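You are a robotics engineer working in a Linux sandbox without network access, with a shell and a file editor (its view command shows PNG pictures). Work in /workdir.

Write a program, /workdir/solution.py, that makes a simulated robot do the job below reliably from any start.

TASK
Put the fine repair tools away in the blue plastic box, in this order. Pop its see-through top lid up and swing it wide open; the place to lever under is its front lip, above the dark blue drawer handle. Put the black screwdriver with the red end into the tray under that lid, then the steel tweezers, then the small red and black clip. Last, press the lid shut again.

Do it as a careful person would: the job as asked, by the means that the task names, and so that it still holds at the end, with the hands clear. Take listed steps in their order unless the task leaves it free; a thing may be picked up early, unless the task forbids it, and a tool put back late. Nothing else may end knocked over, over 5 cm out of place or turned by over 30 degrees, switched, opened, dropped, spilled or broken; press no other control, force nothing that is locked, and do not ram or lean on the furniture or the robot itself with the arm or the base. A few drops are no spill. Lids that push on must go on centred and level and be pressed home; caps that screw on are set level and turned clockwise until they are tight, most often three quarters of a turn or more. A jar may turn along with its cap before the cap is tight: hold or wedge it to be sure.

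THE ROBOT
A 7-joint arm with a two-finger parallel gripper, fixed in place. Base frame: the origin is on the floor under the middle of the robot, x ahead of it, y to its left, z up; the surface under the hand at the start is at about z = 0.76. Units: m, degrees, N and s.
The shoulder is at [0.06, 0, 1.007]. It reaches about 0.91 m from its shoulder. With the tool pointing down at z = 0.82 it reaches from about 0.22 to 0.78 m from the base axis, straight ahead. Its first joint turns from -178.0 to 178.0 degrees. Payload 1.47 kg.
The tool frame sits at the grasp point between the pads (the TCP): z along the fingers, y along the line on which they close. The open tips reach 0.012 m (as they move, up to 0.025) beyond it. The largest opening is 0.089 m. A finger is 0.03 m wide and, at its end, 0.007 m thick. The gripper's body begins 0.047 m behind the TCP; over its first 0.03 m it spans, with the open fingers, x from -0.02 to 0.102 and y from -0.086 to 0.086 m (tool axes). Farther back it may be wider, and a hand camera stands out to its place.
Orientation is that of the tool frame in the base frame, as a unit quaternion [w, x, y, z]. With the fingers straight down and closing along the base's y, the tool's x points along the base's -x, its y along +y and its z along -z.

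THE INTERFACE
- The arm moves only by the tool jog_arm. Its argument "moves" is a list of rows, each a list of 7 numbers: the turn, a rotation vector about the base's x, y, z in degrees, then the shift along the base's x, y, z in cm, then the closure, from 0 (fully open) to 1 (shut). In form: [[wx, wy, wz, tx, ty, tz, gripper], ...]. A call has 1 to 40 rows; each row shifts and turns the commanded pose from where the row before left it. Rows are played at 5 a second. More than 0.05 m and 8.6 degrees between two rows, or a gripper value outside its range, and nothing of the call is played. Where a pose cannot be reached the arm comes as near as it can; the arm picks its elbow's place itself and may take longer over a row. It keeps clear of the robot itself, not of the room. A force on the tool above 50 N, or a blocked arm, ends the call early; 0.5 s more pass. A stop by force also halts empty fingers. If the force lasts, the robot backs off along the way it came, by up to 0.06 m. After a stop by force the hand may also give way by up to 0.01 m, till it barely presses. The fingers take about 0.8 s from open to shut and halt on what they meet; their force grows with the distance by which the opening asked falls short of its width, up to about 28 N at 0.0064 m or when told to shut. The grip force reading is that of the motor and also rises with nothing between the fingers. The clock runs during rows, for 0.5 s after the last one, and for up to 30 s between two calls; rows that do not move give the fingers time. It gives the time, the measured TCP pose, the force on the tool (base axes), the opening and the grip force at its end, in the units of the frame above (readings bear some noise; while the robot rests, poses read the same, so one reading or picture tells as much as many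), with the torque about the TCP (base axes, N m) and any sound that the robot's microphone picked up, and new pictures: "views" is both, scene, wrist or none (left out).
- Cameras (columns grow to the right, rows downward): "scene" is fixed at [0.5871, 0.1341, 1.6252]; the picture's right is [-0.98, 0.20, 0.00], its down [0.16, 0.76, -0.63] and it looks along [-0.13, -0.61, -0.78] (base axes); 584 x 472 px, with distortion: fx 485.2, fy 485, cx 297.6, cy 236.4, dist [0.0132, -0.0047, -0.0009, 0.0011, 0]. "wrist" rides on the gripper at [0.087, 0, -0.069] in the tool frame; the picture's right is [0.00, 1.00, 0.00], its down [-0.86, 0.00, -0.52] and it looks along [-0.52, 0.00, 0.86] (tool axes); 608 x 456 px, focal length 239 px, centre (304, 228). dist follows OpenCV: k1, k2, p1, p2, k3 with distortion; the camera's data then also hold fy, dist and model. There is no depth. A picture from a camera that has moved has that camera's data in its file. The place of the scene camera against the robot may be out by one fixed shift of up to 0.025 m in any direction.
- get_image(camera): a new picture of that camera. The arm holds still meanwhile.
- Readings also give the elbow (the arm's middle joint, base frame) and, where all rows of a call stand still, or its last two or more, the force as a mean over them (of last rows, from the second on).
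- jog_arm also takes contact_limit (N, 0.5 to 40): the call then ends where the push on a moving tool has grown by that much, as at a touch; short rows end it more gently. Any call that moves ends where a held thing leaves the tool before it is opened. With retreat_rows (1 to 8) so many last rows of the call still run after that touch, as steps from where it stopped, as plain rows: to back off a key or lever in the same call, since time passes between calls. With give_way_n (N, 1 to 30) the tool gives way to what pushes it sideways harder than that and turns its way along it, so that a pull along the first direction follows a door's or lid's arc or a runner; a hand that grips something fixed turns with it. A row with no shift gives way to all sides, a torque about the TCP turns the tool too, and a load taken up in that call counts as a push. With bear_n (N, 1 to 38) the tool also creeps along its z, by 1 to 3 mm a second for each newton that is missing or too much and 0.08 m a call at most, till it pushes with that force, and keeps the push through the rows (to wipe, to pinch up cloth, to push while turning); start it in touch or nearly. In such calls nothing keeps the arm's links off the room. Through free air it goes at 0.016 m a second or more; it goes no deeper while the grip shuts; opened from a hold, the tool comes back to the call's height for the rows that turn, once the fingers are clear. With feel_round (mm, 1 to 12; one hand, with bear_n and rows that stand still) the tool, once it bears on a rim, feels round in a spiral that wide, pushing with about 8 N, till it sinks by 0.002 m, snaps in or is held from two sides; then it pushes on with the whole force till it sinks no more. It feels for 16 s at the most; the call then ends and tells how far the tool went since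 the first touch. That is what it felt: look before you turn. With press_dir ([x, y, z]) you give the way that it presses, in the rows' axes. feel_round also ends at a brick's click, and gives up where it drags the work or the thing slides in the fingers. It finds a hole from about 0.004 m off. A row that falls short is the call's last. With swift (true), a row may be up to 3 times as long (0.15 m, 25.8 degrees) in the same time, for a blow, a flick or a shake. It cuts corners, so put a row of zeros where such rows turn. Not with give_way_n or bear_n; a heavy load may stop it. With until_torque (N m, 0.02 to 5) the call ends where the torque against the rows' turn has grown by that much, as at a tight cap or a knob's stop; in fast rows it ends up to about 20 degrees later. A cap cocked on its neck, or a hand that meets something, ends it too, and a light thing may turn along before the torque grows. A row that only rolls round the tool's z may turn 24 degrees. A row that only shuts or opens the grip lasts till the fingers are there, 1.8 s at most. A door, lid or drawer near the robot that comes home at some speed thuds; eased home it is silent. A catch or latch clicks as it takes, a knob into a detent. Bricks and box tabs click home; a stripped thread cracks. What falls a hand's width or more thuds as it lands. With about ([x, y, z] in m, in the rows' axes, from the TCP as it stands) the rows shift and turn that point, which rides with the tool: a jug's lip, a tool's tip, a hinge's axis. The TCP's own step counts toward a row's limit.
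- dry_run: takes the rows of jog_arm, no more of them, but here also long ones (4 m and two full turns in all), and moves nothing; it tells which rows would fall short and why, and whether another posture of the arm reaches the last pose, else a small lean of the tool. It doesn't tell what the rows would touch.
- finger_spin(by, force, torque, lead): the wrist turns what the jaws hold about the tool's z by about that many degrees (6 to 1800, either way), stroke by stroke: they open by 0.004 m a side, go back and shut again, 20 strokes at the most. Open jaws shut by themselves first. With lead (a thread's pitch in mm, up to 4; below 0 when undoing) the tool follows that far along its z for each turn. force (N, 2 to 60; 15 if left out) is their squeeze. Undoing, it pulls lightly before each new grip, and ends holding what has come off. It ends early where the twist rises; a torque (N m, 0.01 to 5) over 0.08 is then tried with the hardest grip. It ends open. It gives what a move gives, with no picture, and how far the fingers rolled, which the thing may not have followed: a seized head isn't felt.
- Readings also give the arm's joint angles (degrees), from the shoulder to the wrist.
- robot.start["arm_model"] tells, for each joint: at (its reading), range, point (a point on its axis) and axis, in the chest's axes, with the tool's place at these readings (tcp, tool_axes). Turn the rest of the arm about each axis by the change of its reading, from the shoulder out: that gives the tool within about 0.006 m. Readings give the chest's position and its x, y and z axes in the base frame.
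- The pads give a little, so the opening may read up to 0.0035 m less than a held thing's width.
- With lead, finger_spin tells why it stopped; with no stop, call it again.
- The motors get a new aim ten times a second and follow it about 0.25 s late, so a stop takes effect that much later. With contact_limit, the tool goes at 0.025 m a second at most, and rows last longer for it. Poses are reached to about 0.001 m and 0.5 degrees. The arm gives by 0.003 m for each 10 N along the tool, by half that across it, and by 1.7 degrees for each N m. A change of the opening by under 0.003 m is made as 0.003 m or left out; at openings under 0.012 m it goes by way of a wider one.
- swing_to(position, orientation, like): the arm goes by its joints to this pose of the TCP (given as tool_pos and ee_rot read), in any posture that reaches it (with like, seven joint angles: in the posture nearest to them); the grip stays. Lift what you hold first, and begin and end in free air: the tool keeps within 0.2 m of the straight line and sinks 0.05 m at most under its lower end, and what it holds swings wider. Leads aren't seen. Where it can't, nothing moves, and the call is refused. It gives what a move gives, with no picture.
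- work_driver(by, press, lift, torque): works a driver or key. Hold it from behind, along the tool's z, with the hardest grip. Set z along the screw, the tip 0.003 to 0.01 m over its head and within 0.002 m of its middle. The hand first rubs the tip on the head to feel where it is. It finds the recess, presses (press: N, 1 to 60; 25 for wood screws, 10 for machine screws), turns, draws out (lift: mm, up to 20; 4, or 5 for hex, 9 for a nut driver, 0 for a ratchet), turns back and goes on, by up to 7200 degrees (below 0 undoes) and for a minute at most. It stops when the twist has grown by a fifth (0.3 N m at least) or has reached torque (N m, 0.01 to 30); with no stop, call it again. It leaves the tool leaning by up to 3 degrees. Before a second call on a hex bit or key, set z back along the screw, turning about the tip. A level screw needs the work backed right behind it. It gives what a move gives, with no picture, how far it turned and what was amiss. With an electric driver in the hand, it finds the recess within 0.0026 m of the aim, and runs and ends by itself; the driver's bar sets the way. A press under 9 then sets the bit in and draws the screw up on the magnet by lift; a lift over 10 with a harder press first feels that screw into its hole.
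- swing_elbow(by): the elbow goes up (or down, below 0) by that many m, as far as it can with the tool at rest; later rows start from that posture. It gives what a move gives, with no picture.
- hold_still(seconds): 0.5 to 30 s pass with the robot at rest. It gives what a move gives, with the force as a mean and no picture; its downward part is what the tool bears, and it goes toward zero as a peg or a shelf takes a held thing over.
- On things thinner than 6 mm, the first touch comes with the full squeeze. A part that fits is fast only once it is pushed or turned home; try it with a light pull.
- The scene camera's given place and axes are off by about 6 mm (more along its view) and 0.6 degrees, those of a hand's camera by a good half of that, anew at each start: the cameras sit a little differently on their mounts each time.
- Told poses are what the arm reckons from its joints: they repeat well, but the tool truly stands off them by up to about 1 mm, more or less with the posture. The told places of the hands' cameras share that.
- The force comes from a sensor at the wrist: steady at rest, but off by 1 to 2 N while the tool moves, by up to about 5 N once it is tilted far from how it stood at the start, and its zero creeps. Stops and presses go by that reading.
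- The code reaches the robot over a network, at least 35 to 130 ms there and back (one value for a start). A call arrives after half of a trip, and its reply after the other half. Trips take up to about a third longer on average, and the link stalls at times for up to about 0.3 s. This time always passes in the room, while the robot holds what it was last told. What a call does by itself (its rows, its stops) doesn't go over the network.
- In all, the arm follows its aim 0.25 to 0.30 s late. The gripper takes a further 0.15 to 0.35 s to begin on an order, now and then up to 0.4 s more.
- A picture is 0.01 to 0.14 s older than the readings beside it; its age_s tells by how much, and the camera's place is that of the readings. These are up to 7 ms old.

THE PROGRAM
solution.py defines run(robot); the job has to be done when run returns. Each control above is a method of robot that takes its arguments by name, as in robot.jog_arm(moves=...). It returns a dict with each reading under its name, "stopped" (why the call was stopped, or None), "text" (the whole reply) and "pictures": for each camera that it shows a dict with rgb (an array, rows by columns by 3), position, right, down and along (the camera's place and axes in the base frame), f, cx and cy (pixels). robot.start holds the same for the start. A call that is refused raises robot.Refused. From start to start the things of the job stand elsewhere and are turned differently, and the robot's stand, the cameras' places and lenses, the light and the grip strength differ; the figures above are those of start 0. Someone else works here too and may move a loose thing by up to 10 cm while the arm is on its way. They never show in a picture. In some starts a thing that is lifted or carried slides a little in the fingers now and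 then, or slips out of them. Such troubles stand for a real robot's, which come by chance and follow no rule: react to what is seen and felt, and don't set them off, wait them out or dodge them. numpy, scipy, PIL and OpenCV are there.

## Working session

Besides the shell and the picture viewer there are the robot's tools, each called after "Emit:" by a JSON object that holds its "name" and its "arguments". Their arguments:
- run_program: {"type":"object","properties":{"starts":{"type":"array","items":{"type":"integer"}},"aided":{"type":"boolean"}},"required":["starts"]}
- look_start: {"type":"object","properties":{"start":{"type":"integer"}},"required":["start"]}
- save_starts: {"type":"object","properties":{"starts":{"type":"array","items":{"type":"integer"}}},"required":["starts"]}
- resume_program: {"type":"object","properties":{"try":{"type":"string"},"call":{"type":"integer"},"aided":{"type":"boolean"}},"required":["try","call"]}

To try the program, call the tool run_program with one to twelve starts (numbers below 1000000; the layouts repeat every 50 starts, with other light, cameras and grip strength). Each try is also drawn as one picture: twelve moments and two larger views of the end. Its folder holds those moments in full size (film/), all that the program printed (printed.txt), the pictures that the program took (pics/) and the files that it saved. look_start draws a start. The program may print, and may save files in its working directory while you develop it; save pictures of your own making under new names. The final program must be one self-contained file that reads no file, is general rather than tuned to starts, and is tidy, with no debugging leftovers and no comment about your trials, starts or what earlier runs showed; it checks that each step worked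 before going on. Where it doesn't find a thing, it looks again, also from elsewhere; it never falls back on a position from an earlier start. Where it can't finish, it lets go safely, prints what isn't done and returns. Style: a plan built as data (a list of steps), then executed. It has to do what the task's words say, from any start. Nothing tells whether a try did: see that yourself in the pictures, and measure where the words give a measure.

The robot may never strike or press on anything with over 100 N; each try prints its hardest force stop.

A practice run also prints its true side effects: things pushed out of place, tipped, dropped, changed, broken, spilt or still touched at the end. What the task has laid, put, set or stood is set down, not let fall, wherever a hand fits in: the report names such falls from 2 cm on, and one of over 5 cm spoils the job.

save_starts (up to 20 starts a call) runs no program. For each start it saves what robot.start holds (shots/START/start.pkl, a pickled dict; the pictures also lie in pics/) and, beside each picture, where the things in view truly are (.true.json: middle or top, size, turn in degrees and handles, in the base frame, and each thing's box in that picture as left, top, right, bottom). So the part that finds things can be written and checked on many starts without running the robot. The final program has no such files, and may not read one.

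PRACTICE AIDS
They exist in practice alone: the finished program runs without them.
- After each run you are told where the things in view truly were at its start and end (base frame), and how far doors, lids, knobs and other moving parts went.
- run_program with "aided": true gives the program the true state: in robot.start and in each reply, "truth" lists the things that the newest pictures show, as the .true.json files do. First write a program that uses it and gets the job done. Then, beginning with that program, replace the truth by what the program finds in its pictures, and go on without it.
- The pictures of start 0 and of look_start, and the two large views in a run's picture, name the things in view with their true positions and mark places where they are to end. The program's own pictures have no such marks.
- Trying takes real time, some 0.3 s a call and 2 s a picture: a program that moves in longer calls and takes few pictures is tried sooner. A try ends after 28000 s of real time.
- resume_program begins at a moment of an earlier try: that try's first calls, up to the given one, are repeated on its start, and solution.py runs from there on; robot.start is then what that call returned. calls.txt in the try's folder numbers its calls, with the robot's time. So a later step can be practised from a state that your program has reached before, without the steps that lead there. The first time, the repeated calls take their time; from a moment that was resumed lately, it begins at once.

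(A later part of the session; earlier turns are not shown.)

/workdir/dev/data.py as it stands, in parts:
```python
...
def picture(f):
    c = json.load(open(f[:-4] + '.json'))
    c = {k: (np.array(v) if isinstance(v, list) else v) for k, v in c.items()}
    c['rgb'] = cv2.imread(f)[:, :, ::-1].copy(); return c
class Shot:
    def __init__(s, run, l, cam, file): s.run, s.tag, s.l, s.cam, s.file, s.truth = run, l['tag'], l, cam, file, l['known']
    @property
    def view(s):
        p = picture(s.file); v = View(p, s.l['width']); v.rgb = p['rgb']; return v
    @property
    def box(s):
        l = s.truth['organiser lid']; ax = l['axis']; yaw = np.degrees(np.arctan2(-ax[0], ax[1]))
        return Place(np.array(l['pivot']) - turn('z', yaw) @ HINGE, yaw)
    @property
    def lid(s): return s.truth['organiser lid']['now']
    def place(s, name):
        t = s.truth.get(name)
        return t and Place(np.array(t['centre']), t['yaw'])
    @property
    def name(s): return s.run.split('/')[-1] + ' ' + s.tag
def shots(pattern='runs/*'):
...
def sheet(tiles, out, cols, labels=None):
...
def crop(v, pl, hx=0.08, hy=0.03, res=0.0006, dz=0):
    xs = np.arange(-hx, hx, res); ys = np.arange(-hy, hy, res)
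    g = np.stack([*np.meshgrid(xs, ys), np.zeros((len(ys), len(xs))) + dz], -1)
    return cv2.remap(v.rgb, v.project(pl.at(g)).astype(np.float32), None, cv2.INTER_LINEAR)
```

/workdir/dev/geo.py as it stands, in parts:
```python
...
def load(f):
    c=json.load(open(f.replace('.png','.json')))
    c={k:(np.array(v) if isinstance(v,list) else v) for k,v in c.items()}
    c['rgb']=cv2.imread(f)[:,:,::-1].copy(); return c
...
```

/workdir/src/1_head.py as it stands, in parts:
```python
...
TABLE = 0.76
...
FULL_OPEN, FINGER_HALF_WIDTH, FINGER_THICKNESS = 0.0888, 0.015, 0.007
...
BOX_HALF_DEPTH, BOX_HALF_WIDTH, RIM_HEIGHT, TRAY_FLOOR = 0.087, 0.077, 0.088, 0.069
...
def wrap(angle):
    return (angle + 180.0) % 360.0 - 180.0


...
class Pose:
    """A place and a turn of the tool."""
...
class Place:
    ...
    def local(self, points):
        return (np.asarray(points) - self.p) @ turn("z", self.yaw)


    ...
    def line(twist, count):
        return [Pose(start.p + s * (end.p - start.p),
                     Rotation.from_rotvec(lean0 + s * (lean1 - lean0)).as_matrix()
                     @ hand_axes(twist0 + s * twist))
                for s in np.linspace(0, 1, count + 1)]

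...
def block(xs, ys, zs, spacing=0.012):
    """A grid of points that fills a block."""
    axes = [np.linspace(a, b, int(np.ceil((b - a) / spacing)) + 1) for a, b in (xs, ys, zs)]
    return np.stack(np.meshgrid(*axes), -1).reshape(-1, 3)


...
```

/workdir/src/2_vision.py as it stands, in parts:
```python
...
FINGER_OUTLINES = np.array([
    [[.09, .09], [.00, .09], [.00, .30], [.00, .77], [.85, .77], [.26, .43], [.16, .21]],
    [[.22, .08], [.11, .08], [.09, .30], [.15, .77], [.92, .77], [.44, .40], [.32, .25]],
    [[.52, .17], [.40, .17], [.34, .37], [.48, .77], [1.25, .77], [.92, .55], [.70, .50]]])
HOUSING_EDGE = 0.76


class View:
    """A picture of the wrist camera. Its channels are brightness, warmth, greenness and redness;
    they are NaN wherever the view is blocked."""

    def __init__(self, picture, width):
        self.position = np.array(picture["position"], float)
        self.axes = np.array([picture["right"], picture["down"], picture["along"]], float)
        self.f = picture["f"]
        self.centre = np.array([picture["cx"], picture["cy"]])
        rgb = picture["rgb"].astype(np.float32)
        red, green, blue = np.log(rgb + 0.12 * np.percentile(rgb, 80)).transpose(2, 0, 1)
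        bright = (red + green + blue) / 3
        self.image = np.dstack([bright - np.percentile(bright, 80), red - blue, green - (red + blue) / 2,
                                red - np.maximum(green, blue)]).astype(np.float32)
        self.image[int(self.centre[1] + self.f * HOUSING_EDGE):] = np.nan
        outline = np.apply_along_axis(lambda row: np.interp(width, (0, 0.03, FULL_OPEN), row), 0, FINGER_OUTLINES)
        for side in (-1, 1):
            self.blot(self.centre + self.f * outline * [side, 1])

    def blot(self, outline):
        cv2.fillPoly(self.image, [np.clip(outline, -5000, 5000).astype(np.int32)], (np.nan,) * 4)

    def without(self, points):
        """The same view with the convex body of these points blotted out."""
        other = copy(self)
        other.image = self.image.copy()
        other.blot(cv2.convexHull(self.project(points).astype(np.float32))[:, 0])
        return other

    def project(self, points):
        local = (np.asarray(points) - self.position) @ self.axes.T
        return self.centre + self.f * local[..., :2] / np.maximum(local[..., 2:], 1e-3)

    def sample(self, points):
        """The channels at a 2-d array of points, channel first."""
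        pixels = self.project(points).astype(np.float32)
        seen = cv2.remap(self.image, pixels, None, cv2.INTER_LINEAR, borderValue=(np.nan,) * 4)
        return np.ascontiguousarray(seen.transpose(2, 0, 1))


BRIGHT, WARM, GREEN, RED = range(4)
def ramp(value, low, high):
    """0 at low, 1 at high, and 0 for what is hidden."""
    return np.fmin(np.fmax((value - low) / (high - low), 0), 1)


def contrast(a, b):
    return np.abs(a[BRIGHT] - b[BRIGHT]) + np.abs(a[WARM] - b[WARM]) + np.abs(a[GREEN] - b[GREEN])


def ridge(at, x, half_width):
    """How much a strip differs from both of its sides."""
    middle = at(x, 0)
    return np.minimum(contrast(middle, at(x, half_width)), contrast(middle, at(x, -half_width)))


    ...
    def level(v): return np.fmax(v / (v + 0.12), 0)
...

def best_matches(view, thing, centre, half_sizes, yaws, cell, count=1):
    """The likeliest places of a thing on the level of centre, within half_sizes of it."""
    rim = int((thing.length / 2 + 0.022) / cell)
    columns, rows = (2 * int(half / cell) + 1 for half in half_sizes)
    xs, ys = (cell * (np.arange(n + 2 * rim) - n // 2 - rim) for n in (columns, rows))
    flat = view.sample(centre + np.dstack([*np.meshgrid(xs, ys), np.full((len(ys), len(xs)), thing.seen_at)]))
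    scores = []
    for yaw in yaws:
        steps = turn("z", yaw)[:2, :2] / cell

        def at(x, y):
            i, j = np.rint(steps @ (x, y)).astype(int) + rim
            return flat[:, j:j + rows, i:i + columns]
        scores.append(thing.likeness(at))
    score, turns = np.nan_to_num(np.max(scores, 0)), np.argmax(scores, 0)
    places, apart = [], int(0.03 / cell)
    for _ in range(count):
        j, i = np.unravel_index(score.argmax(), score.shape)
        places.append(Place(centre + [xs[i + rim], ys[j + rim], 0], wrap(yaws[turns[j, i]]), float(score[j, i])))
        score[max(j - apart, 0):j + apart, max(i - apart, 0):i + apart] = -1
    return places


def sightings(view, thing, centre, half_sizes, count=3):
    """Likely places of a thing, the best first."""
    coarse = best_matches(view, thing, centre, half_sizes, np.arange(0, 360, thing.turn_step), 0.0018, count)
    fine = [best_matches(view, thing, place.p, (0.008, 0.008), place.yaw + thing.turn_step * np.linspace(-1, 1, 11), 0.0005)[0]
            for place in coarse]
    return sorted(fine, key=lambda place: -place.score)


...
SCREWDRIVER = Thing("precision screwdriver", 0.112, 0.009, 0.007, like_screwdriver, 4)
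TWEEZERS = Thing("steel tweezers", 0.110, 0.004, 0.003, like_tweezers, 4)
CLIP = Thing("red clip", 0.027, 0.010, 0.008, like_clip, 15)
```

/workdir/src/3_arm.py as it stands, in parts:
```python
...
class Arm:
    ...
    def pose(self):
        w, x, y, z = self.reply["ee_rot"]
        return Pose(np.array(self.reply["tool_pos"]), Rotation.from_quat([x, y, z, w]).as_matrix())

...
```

```bash
cd /workdir; python3 dev/ev.py s far,near,tray,survey1 | cut -c1-100 | awk 'NR%2==0 || /survey/'; python3 dev/ev.py c far,near,tray,survey0 | cut -c1-100 | awk 'NR%2==0 || /survey/'
```

```text
start0 survey1              vis 3 true 0.84 err [ 0.5 -5.8] -1 | false 0.49 [0.1  0.28] 4.5s
start0 far precision screw  vis 3 true 0.92 err [-1.2  1.9] -2 | false 0.75 [0.31 0.26] 0.6s
start0 tray red clip        vis 3 true 0.92 err [-6.8  1.1] -1 | false 0.14 [-0.03  0.  ] 0.3s
start14 survey1             vis 3 true 0.79 err [-8.   4.5] 3 | false 0.46 [0.3  0.28] 4.5s
start14 far precision scre  vis 3 true 0.93 err [-3.1  2.9] -1 | false 0.69 [0.29 0.27] 0.6s
start14 tray red clip       vis 3 true 1.00 err [-1.2 -0.7] 1 | false 0.15 [0.06 0.07] 0.4s
start1 survey1              vis 3 true 0.98 err [ 1.3 -0.1] 0 | false 0.43 [0.3  0.27] 4.5s
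start1 far precision screw  vis 3 true 1.00 err [-3.7  1.2] -1 | false 0.91 [0.31 0.27] 0.6s
start1 tray red clip        vis 3 true 0.80 err [-4.8  1.3] 1 | false 0.10 [-0.01  0.  ] 0.4s
start10 survey1             vis 3 true 0.88 err [-10.1  -3.2] 0 | false 0.47 [0.3  0.27] 4.5s
start10 far precision scre  vis 3 true 0.99 err [ 0.3 -6.4] -1 | false 0.77 [0.33 0.25] 0.6s
start2 survey1              vis 3 true 0.84 err [-4.5 -1.7] 3 | false 0.59 [0.1  0.28] 4.5s
start2 near precision scre  vis 3 true 1.00 err [ 7.5 -3.5] 1 | false 0.83 [0.34 0.25] 0.6s
start28 survey1             vis 3 true 0.85 err [-5.4  5.4] -1 | false 0.45 [0.16 0.32] 4.6s
start28 far precision scre  vis 3 true 1.00 err [0.2 1.5] -1 | false 0.72 [0.31 0.29] 0.6s
start28 tray red clip       vis 3 true 0.77 err [-3.6  0.3] 2 | false 0.10 [-0.03  0.01] 0.3s
start4 survey1              vis 3 true 0.99 err [-7.3 -0.5] -1 | false 0.49 [0.1  0.28] 4.5s
start4 far precision screw  vis 3 true 1.00 err [-5.8 -5.1] 2 | false 0.85 [0.31 0.26] 0.6s
start4 tray red clip        vis 3 true 0.96 err [-6.4 -4.6] 1 | false 0.18 [-0.06  0.  ] 0.3s
start5 survey1              vis 3 true 0.69 err [-6.5  2. ] 1 | false 0.40 [0.14 0.31] 4.6s
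start5 far precision screw  vis 3 true 1.00 err [-4.8 -2.1] 0 | false 0.75 [0.31 0.26] 0.7s
start5 tray red clip        vis 3 true 0.78 err [-4.8 -1.2] -1 | false 0.08 [-0.03  0.01] 0.4s
start6 survey1              vis 3 true 1.00 err [-3.6  7. ] -1 | false 0.50 [0.09 0.29] 4.6s
start6 far precision screw  vis 3 true 1.00 err [-10.3   3.7] -1 | false 0.77 [0.32 0.25] 0.6s
start6 tray red clip        vis 3 true 0.99 err [-15.4   4.5] -2 | false 0.10 [-0.02 -0.  ] 0.3s
start9 survey1              vis 3 true 0.56 err [-3.3  4.3] 5 | false 0.45 [0.15 0.31] 4.6s
start9 far precision screw  vis 3 true 1.00 err [-7.6  0.3] -1 | false 0.79 [0.3  0.26] 0.6s
start9 tray red clip        vis 3 true 0.78 err [-9.7  0.3] -1 | false 0.15 [-0.07  0.01] 0.4s
start0 survey0              vis 3 true 1.00 err [ 0.3 -2.2] 8 | false 0.51 [0.19 0.27] 0.6s
start0 far red clip         vis 3 true 1.00 err [ 2.  -0.2] 5 | false 0.00 [-0.31  0.2 ] 0.1s
start0 tray red clip        vis 3 true 1.00 err [8.3 0. ] 177 | false 1.00 [-0.05 -0.04] 0.1s
start14 survey0             vis 3 true 1.00 err [2.3 2.1] -13 | false 0.48 [0.18 0.27] 0.5s
start14 far red clip        vis 3 true 1.00 err [2.9 2.4] -7 | false 0.00 [-0.33 -0.01] 0.1s
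start14 tray red clip       vis 3 true 0.99 err [-2.3  0.6] 6 | false 1.00 [-0.04 -0.02] 0.1s
start1 survey0              vis 3 true 1.00 err [0.7 3.8] -8 | false 0.56 [0.19 0.28] 0.5s
start1 far red clip         vis 3 true 1.00 err [-0.6  1.4] -2 | false 0.00 [-0.27  0.17] 0.1s
start1 tray red clip        vis 3 true 1.00 err [0.8 1.5] -6 | false 1.00 [-0.05 -0.04] 0.1s
start10 survey0             vis 3 true 1.00 err [-9.4 -1. ] 3 | false 0.54 [0.18 0.26] 0.5s
start2 survey0              vis 3 true 0.99 err [-5.7  4.7] -2 | false 0.55 [0.18 0.27] 0.4s
start28 survey0             vis 3 true 1.00 err [ 1.8 -4.4] 10 | false 0.51 [0.18 0.27] 0.5s
start28 far red clip        vis 3 true 1.00 err [ 1.7 -2.4] -2 | false 0.00 [-0.26  0.22] 0.1s
start28 tray red clip       vis 3 true 1.00 err [-0.8  2.3] -6 | false 1.00 [-0.05 -0.03] 0.1s
start4 survey0              vis 3 true 1.00 err [-6.1  1.5] 0 | false 0.54 [0.18 0.27] 0.5s
start4 far red clip         vis 3 true 1.00 err [-3.6 -4.4] -6 | false 0.00 [-0.42  0.25] 0.1s
start4 tray red clip        vis 3 true 1.00 err [-5.7 -6.9] 3 | false 1.00 [-0.05 -0.04] 0.1s
start5 survey0              vis 3 true 1.00 err [0.2 5.5] -8 | false 0.44 [0.18 0.27] 0.5s
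start5 far red clip         vis 3 true 1.00 err [-0.1  4.6] -2 | false 0.00 [-0.36  0.24] 0.1s
start5 tray red clip        vis 3 true 1.00 err [-1.8  4.3] -6 | false 1.00 [-0.05 -0.04] 0.0s
start6 survey0              vis 3 true 1.00 err [3.4 9.4] -3 | false 0.53 [0.18 0.28] 0.5s
start6 far red clip         vis 3 true 1.00 err [ 4.6 -1.8] -9 | false 0.00 [-0.25 -0.04] 0.1s
start6 tray red clip        vis 3 true 1.00 err [ 9.3 -0.3] -8 | false 1.00 [-0.06 -0.03] 0.0s
start9 survey0              vis 3 true 0.92 err [-2.7  0.2] -5 | false 0.41 [0.17 0.27] 0.5s
start9 far red clip         vis 3 true 1.00 err [-5.4 -2.2] 1 | false 0.00 [-0.36 -0.09] 0.1s
start9 tray red clip        vis 3 true 1.00 err [-7.3 -3.3] 6 | false 1.00 [-0.05 -0.03] 0.1s
```

```bash
cd /workdir; cat > /tmp/t.py <<'E'
exec(open('/workdir/dev/data.py').read())
S=[s for s in shots() if s.cam=='wrist']
tiles=[];lab=[]
for run in sorted({s.run for s in S}):
    X=[s for s in S if s.run==run and s.tag in('start','survey0','survey1','survey2','box')]
    im=np.max(np.stack([s.view.rgb for s in X]),axis=0)
    t=cv2.resize(im[255:355,150:235],None,fx=4,fy=4,interpolation=cv2.INTER_CUBIC)
    t=np.clip(t*1.6,0,255).astype(np.uint8)
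    for u in range(150,235,10): cv2.line(t,((u-150)*4,0),((u-150)*4,6),(255,0,0))
    for v in range(260,355,10): cv2.line(t,(0,(v-255)*4),(6,(v-255)*4),(255,0,0))
    tiles.append(t); lab.append(run[-8:])
sheet(tiles,'v/a.png',5,lab)
import pickle,glob
print({(p['f'],p['cx'],p['cy'],p['rgb'].shape) for p in (pickle.load(open(f,'rb'))['pictures']['wrist'] for f in glob.glob('shots/*/start.pkl'))})
E
python3 /tmp/t.py
```

```text
{(239.0, 304.0, 228.0, (456, 608, 3))}
```

View /workdir/v/a.png

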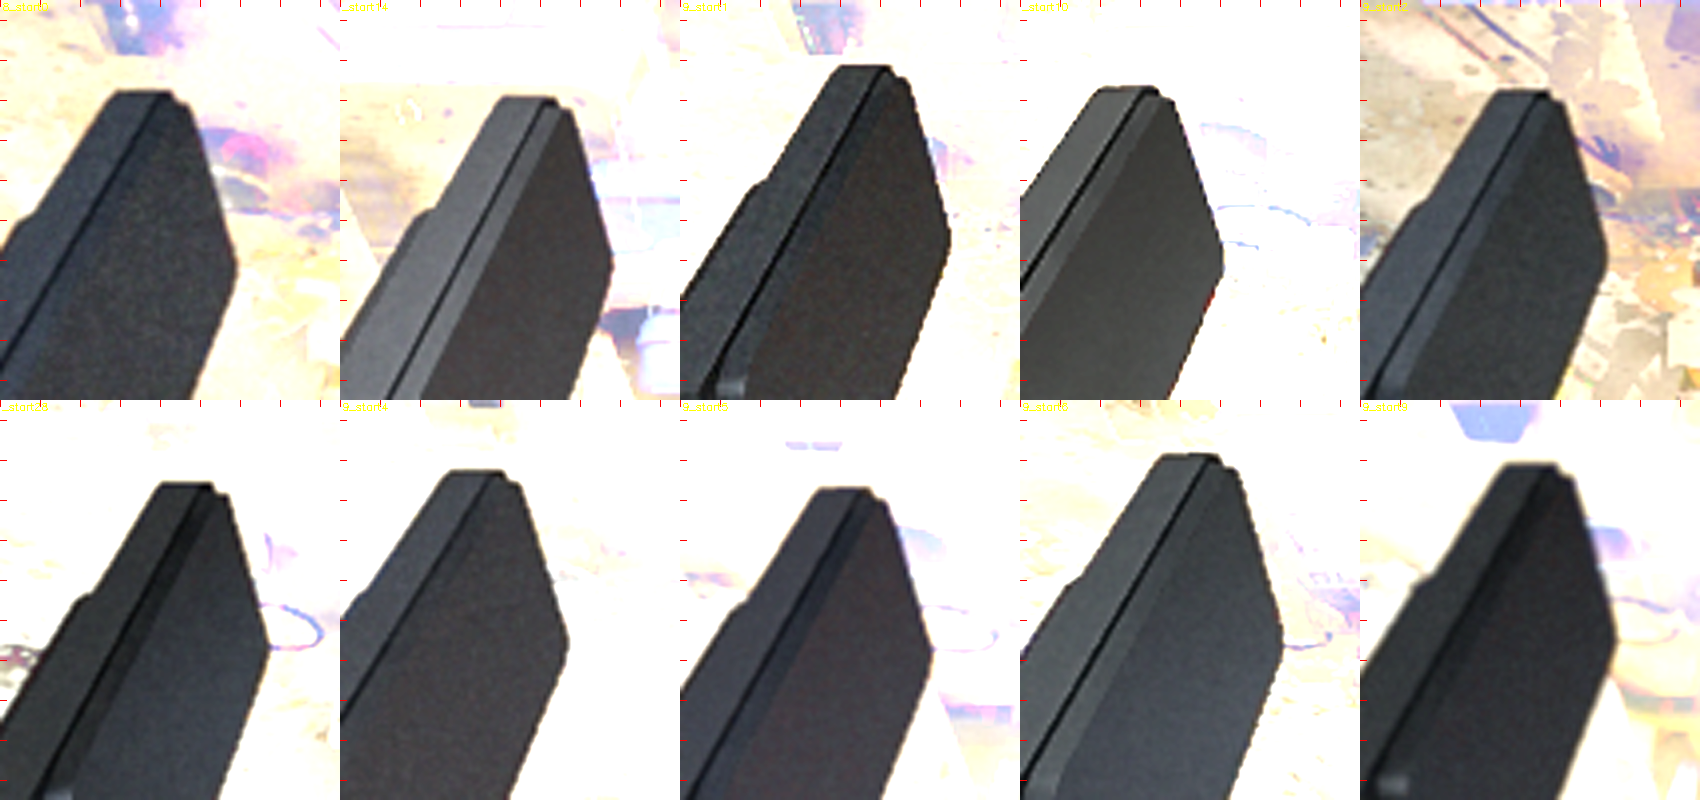

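```bash
cd /workdir; python3 - <<'E'
s=open('src/2_vision.py').read()
a=s.index('class View:'); b=s.index('    def blot(')
s=s[:a]+'''class View:
    """A picture of the wrist camera, with the channels BRIGHT, WARM, GREEN and RED.
    They are NaN wherever the view is blocked."""

    def __init__(self, picture, mount_error=np.zeros(3), width=None):
        self.axes = np.array([picture["right"], picture["down"], picture["along"]], float)
        self.position = picture["position"] + mount_error @ self.axes
        self.f = picture["f"]
        self.centre = np.array([picture["cx"], picture["cy"]])
        rgb = picture["rgb"].astype(np.float32)
        red, green, blue = np.log(rgb + 0.12 * np.percentile(rgb, 80) + 1).transpose(2, 0, 1)
        bright = (red + green + blue) / 3
        self.image = np.dstack([bright - np.percentile(bright, 80), red - blue, green - (red + blue) / 2,
                                red - np.maximum(green, blue)]).astype(np.float32)
        if width is not None:
            outline = np.apply_along_axis(lambda row: np.interp(width, (0, 0.03, FULL_OPEN), row), 0, FINGER_OUTLINES)
            for side in (-1, 1):
                self.blot(self.centre + self.f * (outline * [side, 1] - mount_error[:2] / 0.1))
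            self.image[int(self.centre[1] + self.f * HOUSING_EDGE):] = np.nan

'''+s[b:]
s=s.replace('''        seen = cv2.remap(self.image, pixels, None, cv2.INTER_LINEAR, borderValue=(np.nan,) * 4)
''','''        seen = cv2.remap(self.image, pixels, None, cv2.INTER_LINEAR, borderValue=(np.nan,) * 4)
''')
s=s.replace('''def ridge(at''','''def peak(score, start, spans, rounds=4):
    """The parameters within spans of start at which score, a function of many rows, is highest."""
    grid = np.array(list(product(np.linspace(-1, 1, 13), repeat=len(spans)))) * spans
    for _ in range(rounds):
        scores = np.nan_to_num(score(start + grid), nan=-np.inf)
        start, grid = start + grid[scores.argmax()], grid / 3
    return start, float(scores.max())


def astride(outline, eye, gap, spacing):
    """Points on either side of a line, as an eye sees it: those to its right, those to its left."""
    lengths = np.r_[0, np.cumsum(np.linalg.norm(np.diff(outline, axis=0), axis=1))]
    marks = np.arange(spacing / 2, lengths[-1], spacing)
    points = np.stack([np.interp(marks, lengths, column) for column in outline.T], -1)
    across = np.cross(points - eye, np.gradient(points, axis=0))
    across *= gap / np.linalg.norm(across, axis=1, keepdims=True)
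    return points + across, points - across


def find_mount_error(pictures, pose):
    """How far the wrist camera sits from its told place (in its own axes), judged by the open
    fingers. They stay dark in all pictures, while the ground behind them changes."""
    view = View({**pictures[-1], "rgb": np.max([picture["rgb"] for picture in pictures], 0)})
    ends = FINGER_END * [1, -1, 1], FINGER_END[::-1]
    finger, ground = np.hstack([astride(pose.at(end), view.position, 0.0008, 0.002) for end in ends])

    def sharpness(errors):
        shifts = (errors @ view.axes)[:, None]
        return (view.sample(ground - shifts) - view.sample(finger - shifts))[BRIGHT].mean(1)
    return peak(sharpness, np.zeros(3), [0.01] * 3)


def ridge(at''',1)
s=s.replace('HOUSING_EDGE = 0.76\n','''HOUSING_EDGE = 0.76

# The silhouette of an open finger's end (tool frame).
FINGER_END = np.array([[0.015, 0.054, 0.0], [0.015, 0.054, 0.011], [0.015, 0.0455, 0.011],
                       [-0.015, 0.0444, 0.0095], [-0.015, 0.0444, -0.010]])
''')
open('src/2_vision.py','w').write(s)
s=open('dev/data.py').read()
s=s.replace("v = View(p, s.l['width'])","v = View(p, MOUNT.get(s.run, np.zeros(3)), s.l['width'])")
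s=s.replace("class Shot:","MOUNT = {}\nclass Shot:")
s+='''
def calibrate(S, say=False):
    for run in sorted({s.run for s in S}):
        X = [s for s in S if s.run == run and s.cam == 'wrist' and (s.tag in ('start', 'box') or s.tag.startswith('survey')) and s.l['width'] > 0.088][:7]
        MOUNT[run], sc = find_mount_error([picture(s.file) for s in X], Pose(X[-1].l['p'], X[-1].l['axes']))
        if say: print(run[-12:], (MOUNT[run] * 1000).round(1), round(sc, 2))
'''
open('dev/data.py','w').write(s)
E
cat > /tmp/t.py <<'E'
exec(open('/workdir/dev/data.py').read())
S=[s for s in shots() if s.cam=='wrist']
calibrate(S,True); print(np.mean(list(MOUNT.values()),0))
tiles=[]
for run in sorted(MOUNT)[:5]:
    X=[s for s in S if s.run==run and s.tag in('start','survey0','survey1','survey2','box')]
    im=np.max(np.stack([s.view.rgb for s in X]),axis=0); s=X[-1]; v=s.view
    t=np.clip(cv2.resize(im[255:355,150:235],None,fx=4,fy=4,interpolation=cv2.INTER_CUBIC)*1.6,0,255).astype(np.uint8)
    px=(v.project(Pose(s.l['p'],s.l['axes']).at(FINGER_END*[1,-1,1]))-[150,255]+0.5)*4
    cv2.polylines(t,[px.astype(np.int32)],False,(255,0,0)); tiles.append(t)
sheet(tiles,'v/a.png',5)
E
python3 /tmp/t.py
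```

```text
s/008_start0 [-0.1  0.4  5.6] 0.95
/008_start14 [-0.5 -1.4 -1. ] 0.93
s/009_start1 [-1.6  1.9 -1.5] 1.0
/009_start10 [ 6.  -0.7  0.1] 1.07
s/009_start2 [ 3.  -0.2 -5.1] 0.89
/009_start28 [ 0.5 -0.6 -2.8] 0.94
s/009_start4 [ 4.   1.5 -0. ] 0.89
s/009_start5 [ 2.  -0.4 -1.5] 0.86
s/009_start6 [-3.5  4.4  7.3] 1.02
s/009_start9 [1.  3.7 0.7] 0.83
[0.0011 0.0009 0.0002]
```

View /workdir/v/a.png

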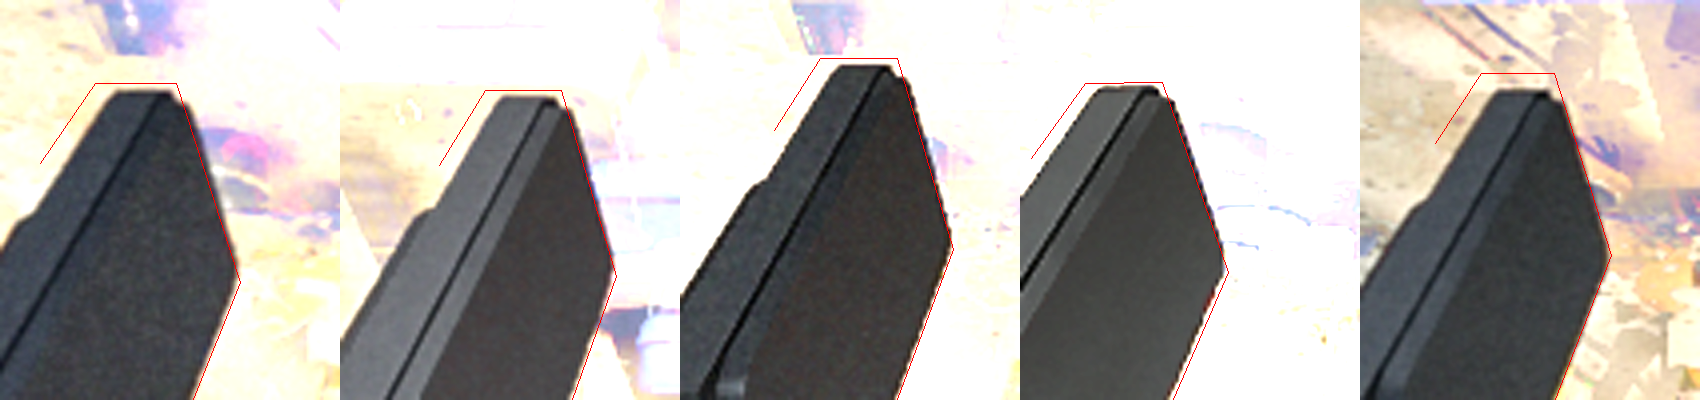

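```bash
cd /workdir; python3 - <<'E'
s=open('src/2_vision.py').read()
a=s.index('FINGER_END = '); b=s.index('class View')
s=s[:a]+'''FINGER_END = np.array([[0.015, 0.0518, 0.0], [0.015, 0.0518, 0.0100], [0.015, 0.0462, 0.0100],
                       [0.014, 0.0444, 0.0092], [-0.014, 0.0444, 0.0092], [-0.014, 0.0444, -0.010]])


'''+s[b:]
open('src/2_vision.py','w').write(s)
E
cat > dev/ev.py <<'E'
exec(open('/workdir/dev/data.py').read())
import time
thing={'s':SCREWDRIVER,'t':TWEEZERS,'c':CLIP}[sys.argv[1]]
tags=sys.argv[2].split(',')
S=[s for s in shots(sys.argv[3] if len(sys.argv)>3 else 'runs/*') if s.cam=='wrist']; calibrate(S)
R=[]
for s in S:
    kind=s.tag.split(' ')[0]
    if kind not in tags or (kind in('far','near','down') and thing.name not in s.tag) or (kind=='tray' and s.tag!='tray red clip'): continue
    t=s.place(thing.name)
    if t is None: continue
    v=s.view
    if kind=='tray':
        if abs(t.p[2]-0.83)>0.01: continue
        c=sightings(v,thing,s.box.at([0,0,TRAY_FLOOR]),(0.07,0.07))
    else:
        v=v.without(s.box.at(block((-.091,.087),(-.077,.077),(0,.1),1)))
        if kind.startswith('survey'): c=sightings(v,thing,np.array([0.52,-0.33,TABLE]),(0.36,0.45),5)
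        else: c=sightings(v,thing,np.r_[t.p[:2],TABLE],(0.13,0.13))
    ok=[np.linalg.norm((p.p-t.p)[:2])<0.02 for p in c]
    tr=[p for p,o in zip(c,ok) if o]; fa=[p for p,o in zip(c,ok) if not o]
    vis=np.isfinite(v.sample(t.at([[[-thing.length/2,0,0],[0,0,0],[thing.length/2,0,0]]]))[0]).sum()
    R.append((s,v,vis,t,tr[0] if tr else None,fa[0],kind))
for kind in tags:
    X=[r for r in R if r[6]==kind and r[2]==3]
    if not X: continue
    print(kind,'true',np.sort([r[4].score if r[4] else 0 for r in X]).round(2)[:12],'false',np.sort([r[5].score for r in R if r[6]==kind]).round(2)[::-1][:6])
    e=np.array([[*(((r[4].p-r[3].p)*[1,1,0])@r[0].l['axes'][:,:2]*1000),*(r[3].local(r[4].p)[:2]*1000),wrap(r[4].yaw-r[3].yaw)] for r in X if r[4]])
    print('   err tool xy, thing xy, yaw: mean',e.mean(0).round(1),'sd',e.std(0).round(1),'max',np.abs(e).max(0).round(1),len(e))
fa=sorted(R,key=lambda r:-r[5].score)[:18]; lo=sorted([r for r in R if r[2]==3],key=lambda r:r[4].score if r[4] else 0)[:12]
sheet([crop(r[1],r[5],dz=thing.seen_at) for r in fa]+[crop(r[1],r[4] or r[3],dz=thing.seen_at) for r in lo],'v/a.png',6,[f'F {r[5].score:.2f} {r[0].name[4:20]}' for r in fa]+[f'T {r[4].score if r[4] else 0:.2f} {r[0].name[4:20]}' for r in lo])
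E
python3 dev/ev.py t far,near,tray; cp v/a.png v/b.png;  python3 dev/ev.py s far,near,tray; python3 -c "
import cv2,numpy as np
cv2.imwrite('v/a.png',np.vstack([cv2.imread('v/b.png'),cv2.imread('v/a.png')[:200]]))"
```

```text
far true [0.54 0.56 0.58 0.6  0.6  0.62 0.65 0.67 0.68 0.75] false [0.49 0.47 0.44 0.44 0.43 0.42]
   err tool xy, thing xy, yaw: mean [ 0.5  0.2 -0.7 -0.1  0.5] sd [2.1 1.  2.1 1.1 0.9] max [3.4 2.5 3.4 2.5 1.8] 10
near true [0.49 0.57 0.57 0.6  0.6  0.63 0.64 0.69 0.71 0.72] false [0.59 0.52 0.5  0.47 0.46 0.4 ]
   err tool xy, thing xy, yaw: mean [-0.5 -0.1  0.3  0.2 -0.2] sd [2.  0.4 2.1 0.4 1.1] max [4.1 0.9 4.1 0.9 2.2] 10
tray true [0.66 0.68 0.71 0.71 0.71 0.73 0.74 0.74] false [0.57 0.56 0.55 0.55 0.55 0.53]
   err tool xy, thing xy, yaw: mean [-0.1 -0.1  1.6  0.5  0.2] sd [1.9 0.8 1.5 0.3 0.5] max [2.9 1.3 3.1 1.  1. ] 8
far true [0.92 0.92 0.94 0.98 0.99 1.   1.   1.   1.   1.  ] false [0.9  0.86 0.77 0.75 0.74 0.72]
   err tool xy, thing xy, yaw: mean [ 0.4  0.5 -0.5  0.5 -0.9] sd [3.6 1.2 3.7 1.2 1.1] max [6.6 2.6 6.6 2.6 2.2] 10
near true [0.91 0.98 0.99 1.   1.   1.   1.   1.   1.   1.  ] false [0.89 0.89 0.88 0.85 0.84 0.78]
   err tool xy, thing xy, yaw: mean [ 0.7  0.  -0.7  0.   0.2] sd [2.1 0.8 2.2 0.8 0.7] max [4.3 1.5 4.3 1.5 1.8] 10
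tray true [0.77 0.78 0.78 0.82 0.92 0.97 0.98 1.  ] false [0.18 0.17 0.15 0.14 0.12 0.1 ]
   err tool xy, thing xy, yaw: mean [ 4.9  0.4 -5.2  0.2 -0.1] sd [1.3 0.6 1.4 0.7 0.9] max [6.8 1.6 7.2 1.6 1.6] 8
```

View /workdir/v/a.png

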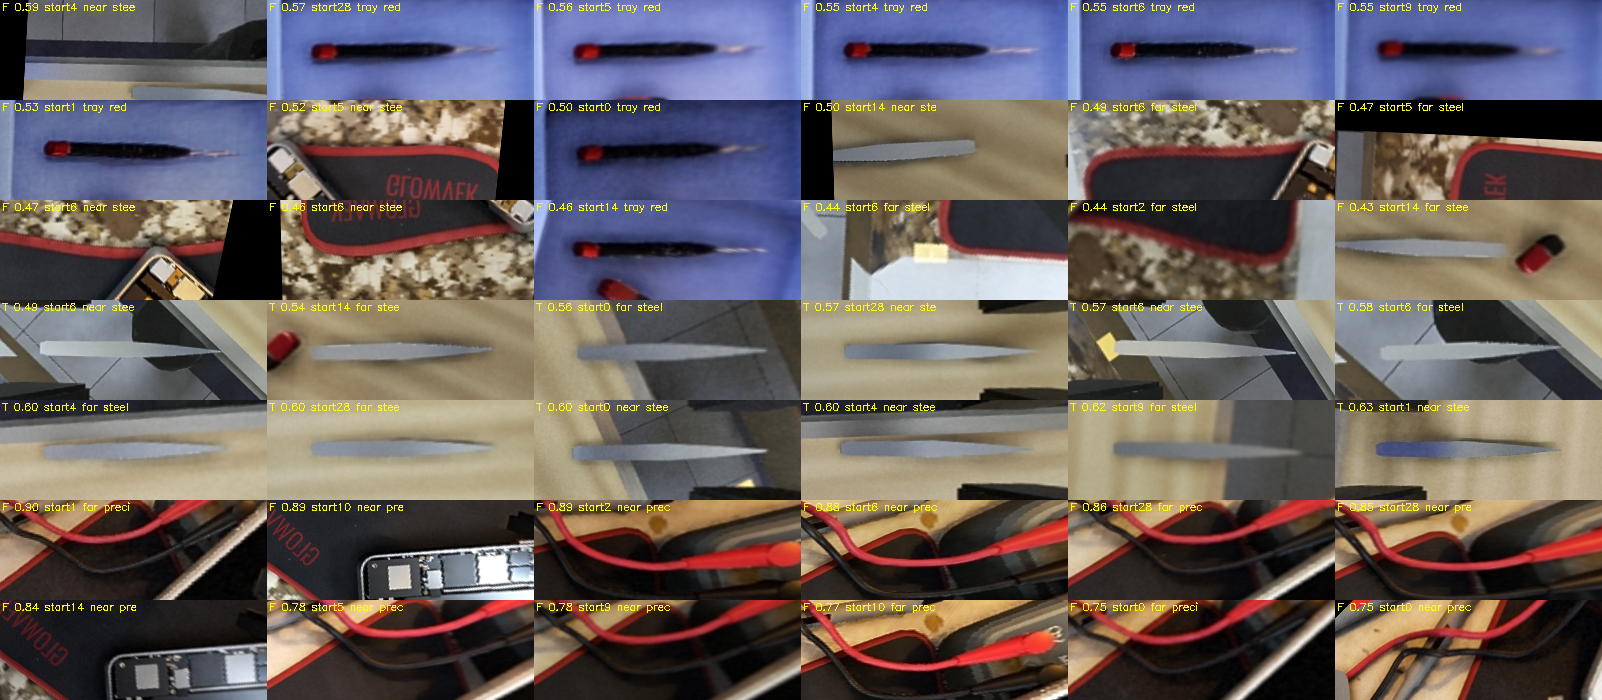

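```bash
cd /workdir; python3 - <<'E'
s=open('src/2_vision.py').read()
a=s.index('def ridge(at'); b=s.index('def best_matches')
s=s[:a]+'''def level(value, half):
    """Grows from 0 towards 1 with the value and is a half at half; hidden counts for a third."""
    value = np.maximum(value, 0)
    return np.nan_to_num(value / (value + half), nan=0.33, copy=False)


def ridge(at, x, half_width, least):
    """How clearly a strip stands out from the ground on both of its sides."""
    middle, left, right = at(x, 0), at(x, half_width), at(x, -half_width)
    return level(np.minimum(contrast(middle, left), contrast(middle, right)), least + contrast(left, right))


def red_patch(at, x, half_length, half_width):
    """How clearly a patch of just this size is red."""
    inside = [at(x + i * (half_length - 0.002), j * (half_width - 0.002))[RED] for i in (-1, 1) for j in (-1, 1)]
    around = [at(x + i * (half_length + 0.0035), j * (half_width + 0.0035))[RED]
              for i, j in ((1, 0), (-1, 0), (-0.7, 1), (0, 1), (0.7, 1), (-0.7, -1), (0, -1), (0.7, -1))]
    redness = (np.mean(inside, 0) + np.min(inside, 0)) / 2
    return ramp(redness, 0.15, 0.4) * level(redness - np.fmax.reduce(around), 0.4)


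def black(colour):
    return ramp(colour[BRIGHT], -0.5, -1.2) * ramp(colour[RED], 0.5, 0.25)


# Each of these tells, from 0 to 1, how much the colours at(x, y) of a thing's frame look like it.

def like_screwdriver(at):
    grip = np.mean([black(at(x, 0)) for x in np.linspace(-0.038, 0.016, 7)], 0) ** 2
    edges = np.mean([level(at(x, side * 0.0075)[BRIGHT] - at(x, side * 0.003)[BRIGHT], 0.15)
                     for x in np.linspace(-0.036, 0.012, 5) for side in (-1, 1)], 0)
    shaft = np.mean([ridge(at, x, 0.004, 0.15) for x in np.linspace(0.030, 0.053, 5)], 0)
    return np.sqrt(red_patch(at, -0.050, 0.0058, 0.004) * grip * (0.4 + 0.6 * edges) * shaft)


def like_tweezers(at):
    stations = np.linspace(-0.051, 0.048, 12)
    halves = np.interp(stations, (-0.055, -0.005, 0.015, 0.056), (0.0036, 0.005, 0.0044, 0.0004))
    middles = [at(x, 0) for x in stations]
    parts = [level(contrast(at(-0.053, 0), at(-0.057, 0)), 0.08)]
    for side in (-1, 1):
        edges = []
        for x, half, middle in zip(stations, halves, middles):
            inner, outer = at(x, side * max(half - 0.0017, 0)), at(x, side * (half + 0.0017))
            clutter = contrast(inner, middle) + contrast(outer, at(x + 0.005, side * (half + 0.0035)))
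            edges.append(level(contrast(inner, outer), 0.06 + clutter))
        parts += [np.mean(edges[k:k + 3], 0) for k in (0, 3, 6, 9)]
    steel = np.mean([ramp(middle[BRIGHT], -1.7, -1.2) * ramp(middle[RED], 0.55, 0.35) for middle in middles[:8]], 0)
    beyond = np.maximum(*[(ridge(at, end * 0.062, 0.006, 0.15) + ridge(at, end * 0.070, 0.006, 0.15)) / 2 for end in (-1, 1)])
    return np.prod(parts, 0) ** (1 / len(parts)) * np.sqrt(steel) * (1 - 0.5 * beyond)


def like_clip(at):
    end = [at(x, y) for x, y in ((-0.006, -0.0035), (-0.006, 0.0035), (-0.011, -0.003), (-0.011, 0.003))]
    edges = np.mean([level(at(x, y)[BRIGHT] - np.mean(end, 0)[BRIGHT], 0.3)
                     for x, y in ((-0.009, 0.009), (-0.009, -0.009), (-0.017, 0.002), (-0.017, -0.002))], 0)
    return red_patch(at, 0.0052, 0.0082, 0.006) * np.mean([black(colour) for colour in end], 0) * (0.6 + 0.4 * edges)


'''+s[b:]
open('src/2_vision.py','w').write(s)
E
python3 dev/ev.py c far,near,tray,survey0,survey1 & python3 dev/ev.py s far,near,tray,survey1; wait; python3 dev/ev.py t far,near,tray
```

```text
far true [0.58 0.58 0.61 0.62 0.62 0.62 0.63 0.65] false [0. 0. 0. 0. 0. 0.]
   err tool xy, thing xy, yaw: mean [ 0.5 -0.5 -0.2  0.3 -0.1] sd [1.4 1.  1.5 1.1 3.1] max [2.2 2.3 2.2 2.3 4. ] 8
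near true [0.58 0.59 0.62 0.63 0.63 0.65 0.66 0.68] false [0. 0. 0. 0. 0. 0.]
   err tool xy, thing xy, yaw: mean [ 0.8 -0.7  0.2  0.4 -0.1] sd [0.8 1.1 1.1 1.3 2.8] max [1.9 2.2 1.9 2.2 4. ] 8
tray true [0.37 0.4  0.41 0.41 0.45 0.45 0.46 0.55] false [0. 0. 0. 0. 0. 0.]
   err tool xy, thing xy, yaw: mean [ 0.  -0.2 -0.9 -0.1  0.1] sd [1.7 1.  1.6 0.9 3. ] max [2.5 1.5 2.7 1.5 6. ] 8
survey0 true [0.33 0.44 0.48 0.51 0.52 0.52 0.52 0.52 0.54 0.58] false [0.34 0.33 0.31 0.31 0.3  0.29]
   err tool xy, thing xy, yaw: mean [ 0.5 -1.1 -0.5  0.4  0.9] sd [1.4 0.5 1.5 1.1 4. ] max [2.6 2.  2.6 2.1 9. ] 10
survey1 true [0.35 0.48 0.51 0.52 0.53 0.56 0.57 0.57 0.57 0.58] false [0.3  0.3  0.28 0.28 0.27 0.23]
   err tool xy, thing xy, yaw: mean [ 0.9 -0.2 -0.3 -0.1  0. ] sd [2.3 0.9 1.7 1.9 5.7] max [ 4.4  1.7  2.6  3.7 13. ] 10
far true [0.61 0.64 0.65 0.66 0.66 0.67 0.67 0.67 0.68 0.69] false [0.36 0.36 0.35 0.32 0.31 0.3 ]
   err tool xy, thing xy, yaw: mean [ 0.8  0.5 -0.8  0.5  0.2] sd [1.3 0.8 1.3 0.8 0.5] max [2.9 2.2 3.1 2.2 1. ] 10
near true [0.6  0.61 0.62 0.63 0.64 0.65 0.66 0.67 0.67 0.71] false [0.39 0.39 0.35 0.35 0.35 0.34]
   err tool xy, thing xy, yaw: mean [-0.4  0.5  0.4  0.5  0.1] sd [0.8 0.8 0.8 0.8 0.2] max [1.8 1.9 1.8 1.9 0.6] 10
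tray true [0.54 0.56 0.58 0.6  0.64 0.65 0.65 0.66] false [0.1  0.09 0.08 0.07 0.06 0.06]
   err tool xy, thing xy, yaw: mean [ 0.8  0.3 -0.8  0.2 -0.1] sd [1.  0.9 1.1 0.9 0.3] max [2.6 1.8 2.8 1.8 0.8] 8
survey1 true [0.18 0.26 0.3  0.31 0.34 0.39 0.39 0.41 0.41 0.45] false [0.25 0.25 0.24 0.24 0.24 0.23]
   err tool xy, thing xy, yaw: mean [ 0.9 -1.4 -1.7 -0.   0.9] sd [3.6 1.3 2.4 2.9 1.8] max [4.9 4.3 6.3 4.8 5.8] 10
far true [0.62 0.63 0.65 0.68 0.69 0.7  0.71 0.74 0.77 0.78] false [0.54 0.54 0.51 0.5  0.5  0.49]
   err tool xy, thing xy, yaw: mean [ 0.2  0.  -0.8 -0.1 -0.1] sd [1.7 0.6 1.5 0.6 0.6] max [4.4 1.  4.4 1.  0.8] 10
near true [0.62 0.67 0.67 0.69 0.7  0.74 0.75 0.75 0.76 0.81] false [0.56 0.55 0.54 0.52 0.51 0.49]
   err tool xy, thing xy, yaw: mean [-0.4 -0.   0.6  0.3 -0.1] sd [1.9 0.5 1.8 0.4 0.5] max [3.4 1.  3.4 1.  0.8] 10
tray true [0.61 0.63 0.71 0.71 0.72 0.73 0.74 0.75] false [0.52 0.5  0.49 0.48 0.48 0.46]
   err tool xy, thing xy, yaw: mean [-0.8 -0.1  1.2  0.6  0.4] sd [1.7 0.9 1.6 0.5 0.4] max [3.9 1.3 4.1 1.1 0.8] 8
```

View /workdir/v/a.png

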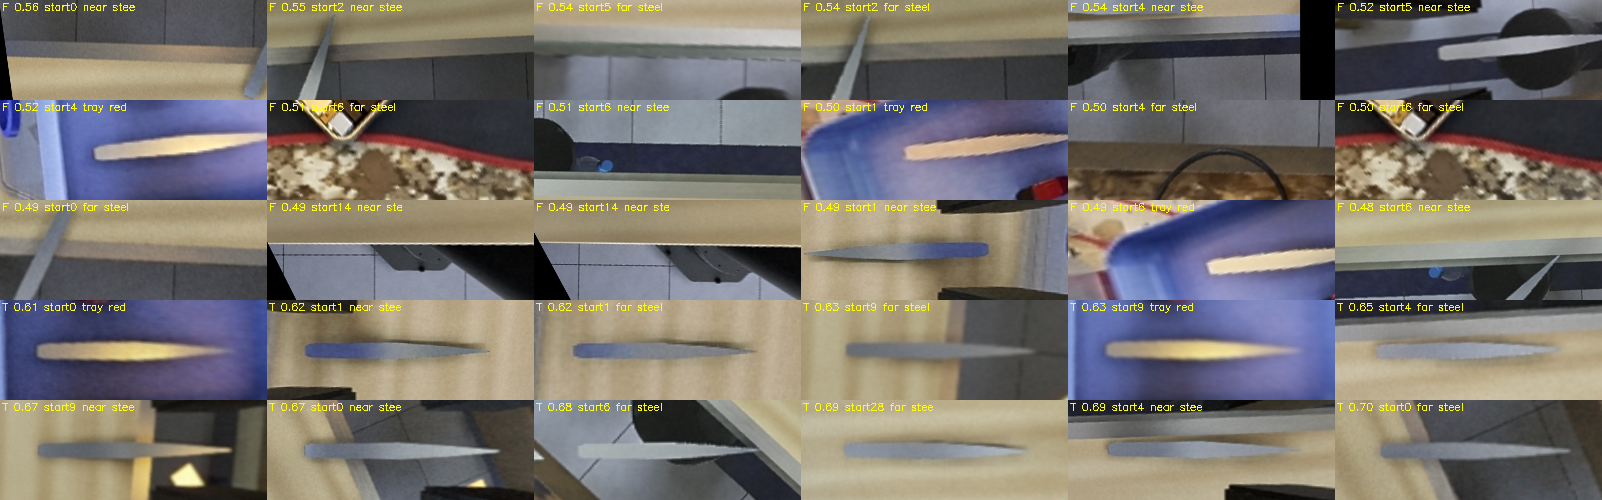

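```bash
cd /workdir; cat > /tmp/t.py <<'E'
exec(open('/workdir/dev/data.py').read())
S=[s for s in shots() if s.cam=='wrist']
calibrate(S)
def loop(hx,hy,r,z):
    a=np.radians(np.arange(7.5,360,15)); c,s=np.cos(a),np.sin(a)
    return np.stack([np.sign(c)*(hx-r)+r*c,np.sign(s)*(hy-r)+r*s,np.full(len(a),z)],-1)
def ring(x,a,b,z):
    t=np.radians(np.arange(0,360,15)); return np.stack([np.full(len(t),x),a*np.cos(t),z+b*np.sin(t)],-1)
tiles=[]
for run,tag in (('009_start1','tray'),('009_start6','box'),('009_start5','survey1'),('009_start5','opened')):
    s=[s for s in S if s.run.endswith(run) and s.tag==tag][0]; v=s.view
    c=v.project(s.box.at([-0.02,0,0.07])); x0=int(np.clip(c[0]-110,0,608-220)); y0=int(np.clip(c[1]-100,0,256))
    k=3.4
    t=cv2.resize(v.rgb[y0:y0+200,x0:x0+220],None,fx=k,fy=k,interpolation=cv2.INTER_CUBIC)
    for P in (loop(0.087,0.077,0.016,0.088),loop(0.087,0.077,0.016,0.067),ring(-0.084,0.025,0.012,0.039),ring(-0.091,0.025,0.012,0.039)):
        px=(v.project(s.box.at(P))-[x0,y0]+0.5)*k
        cv2.polylines(t,[px.astype(np.int32)],True,(255,0,0))
    tiles.append(t)
sheet(tiles,'v/a.png',2)
E
python3 /tmp/t.py
```

```text
(no output)
```

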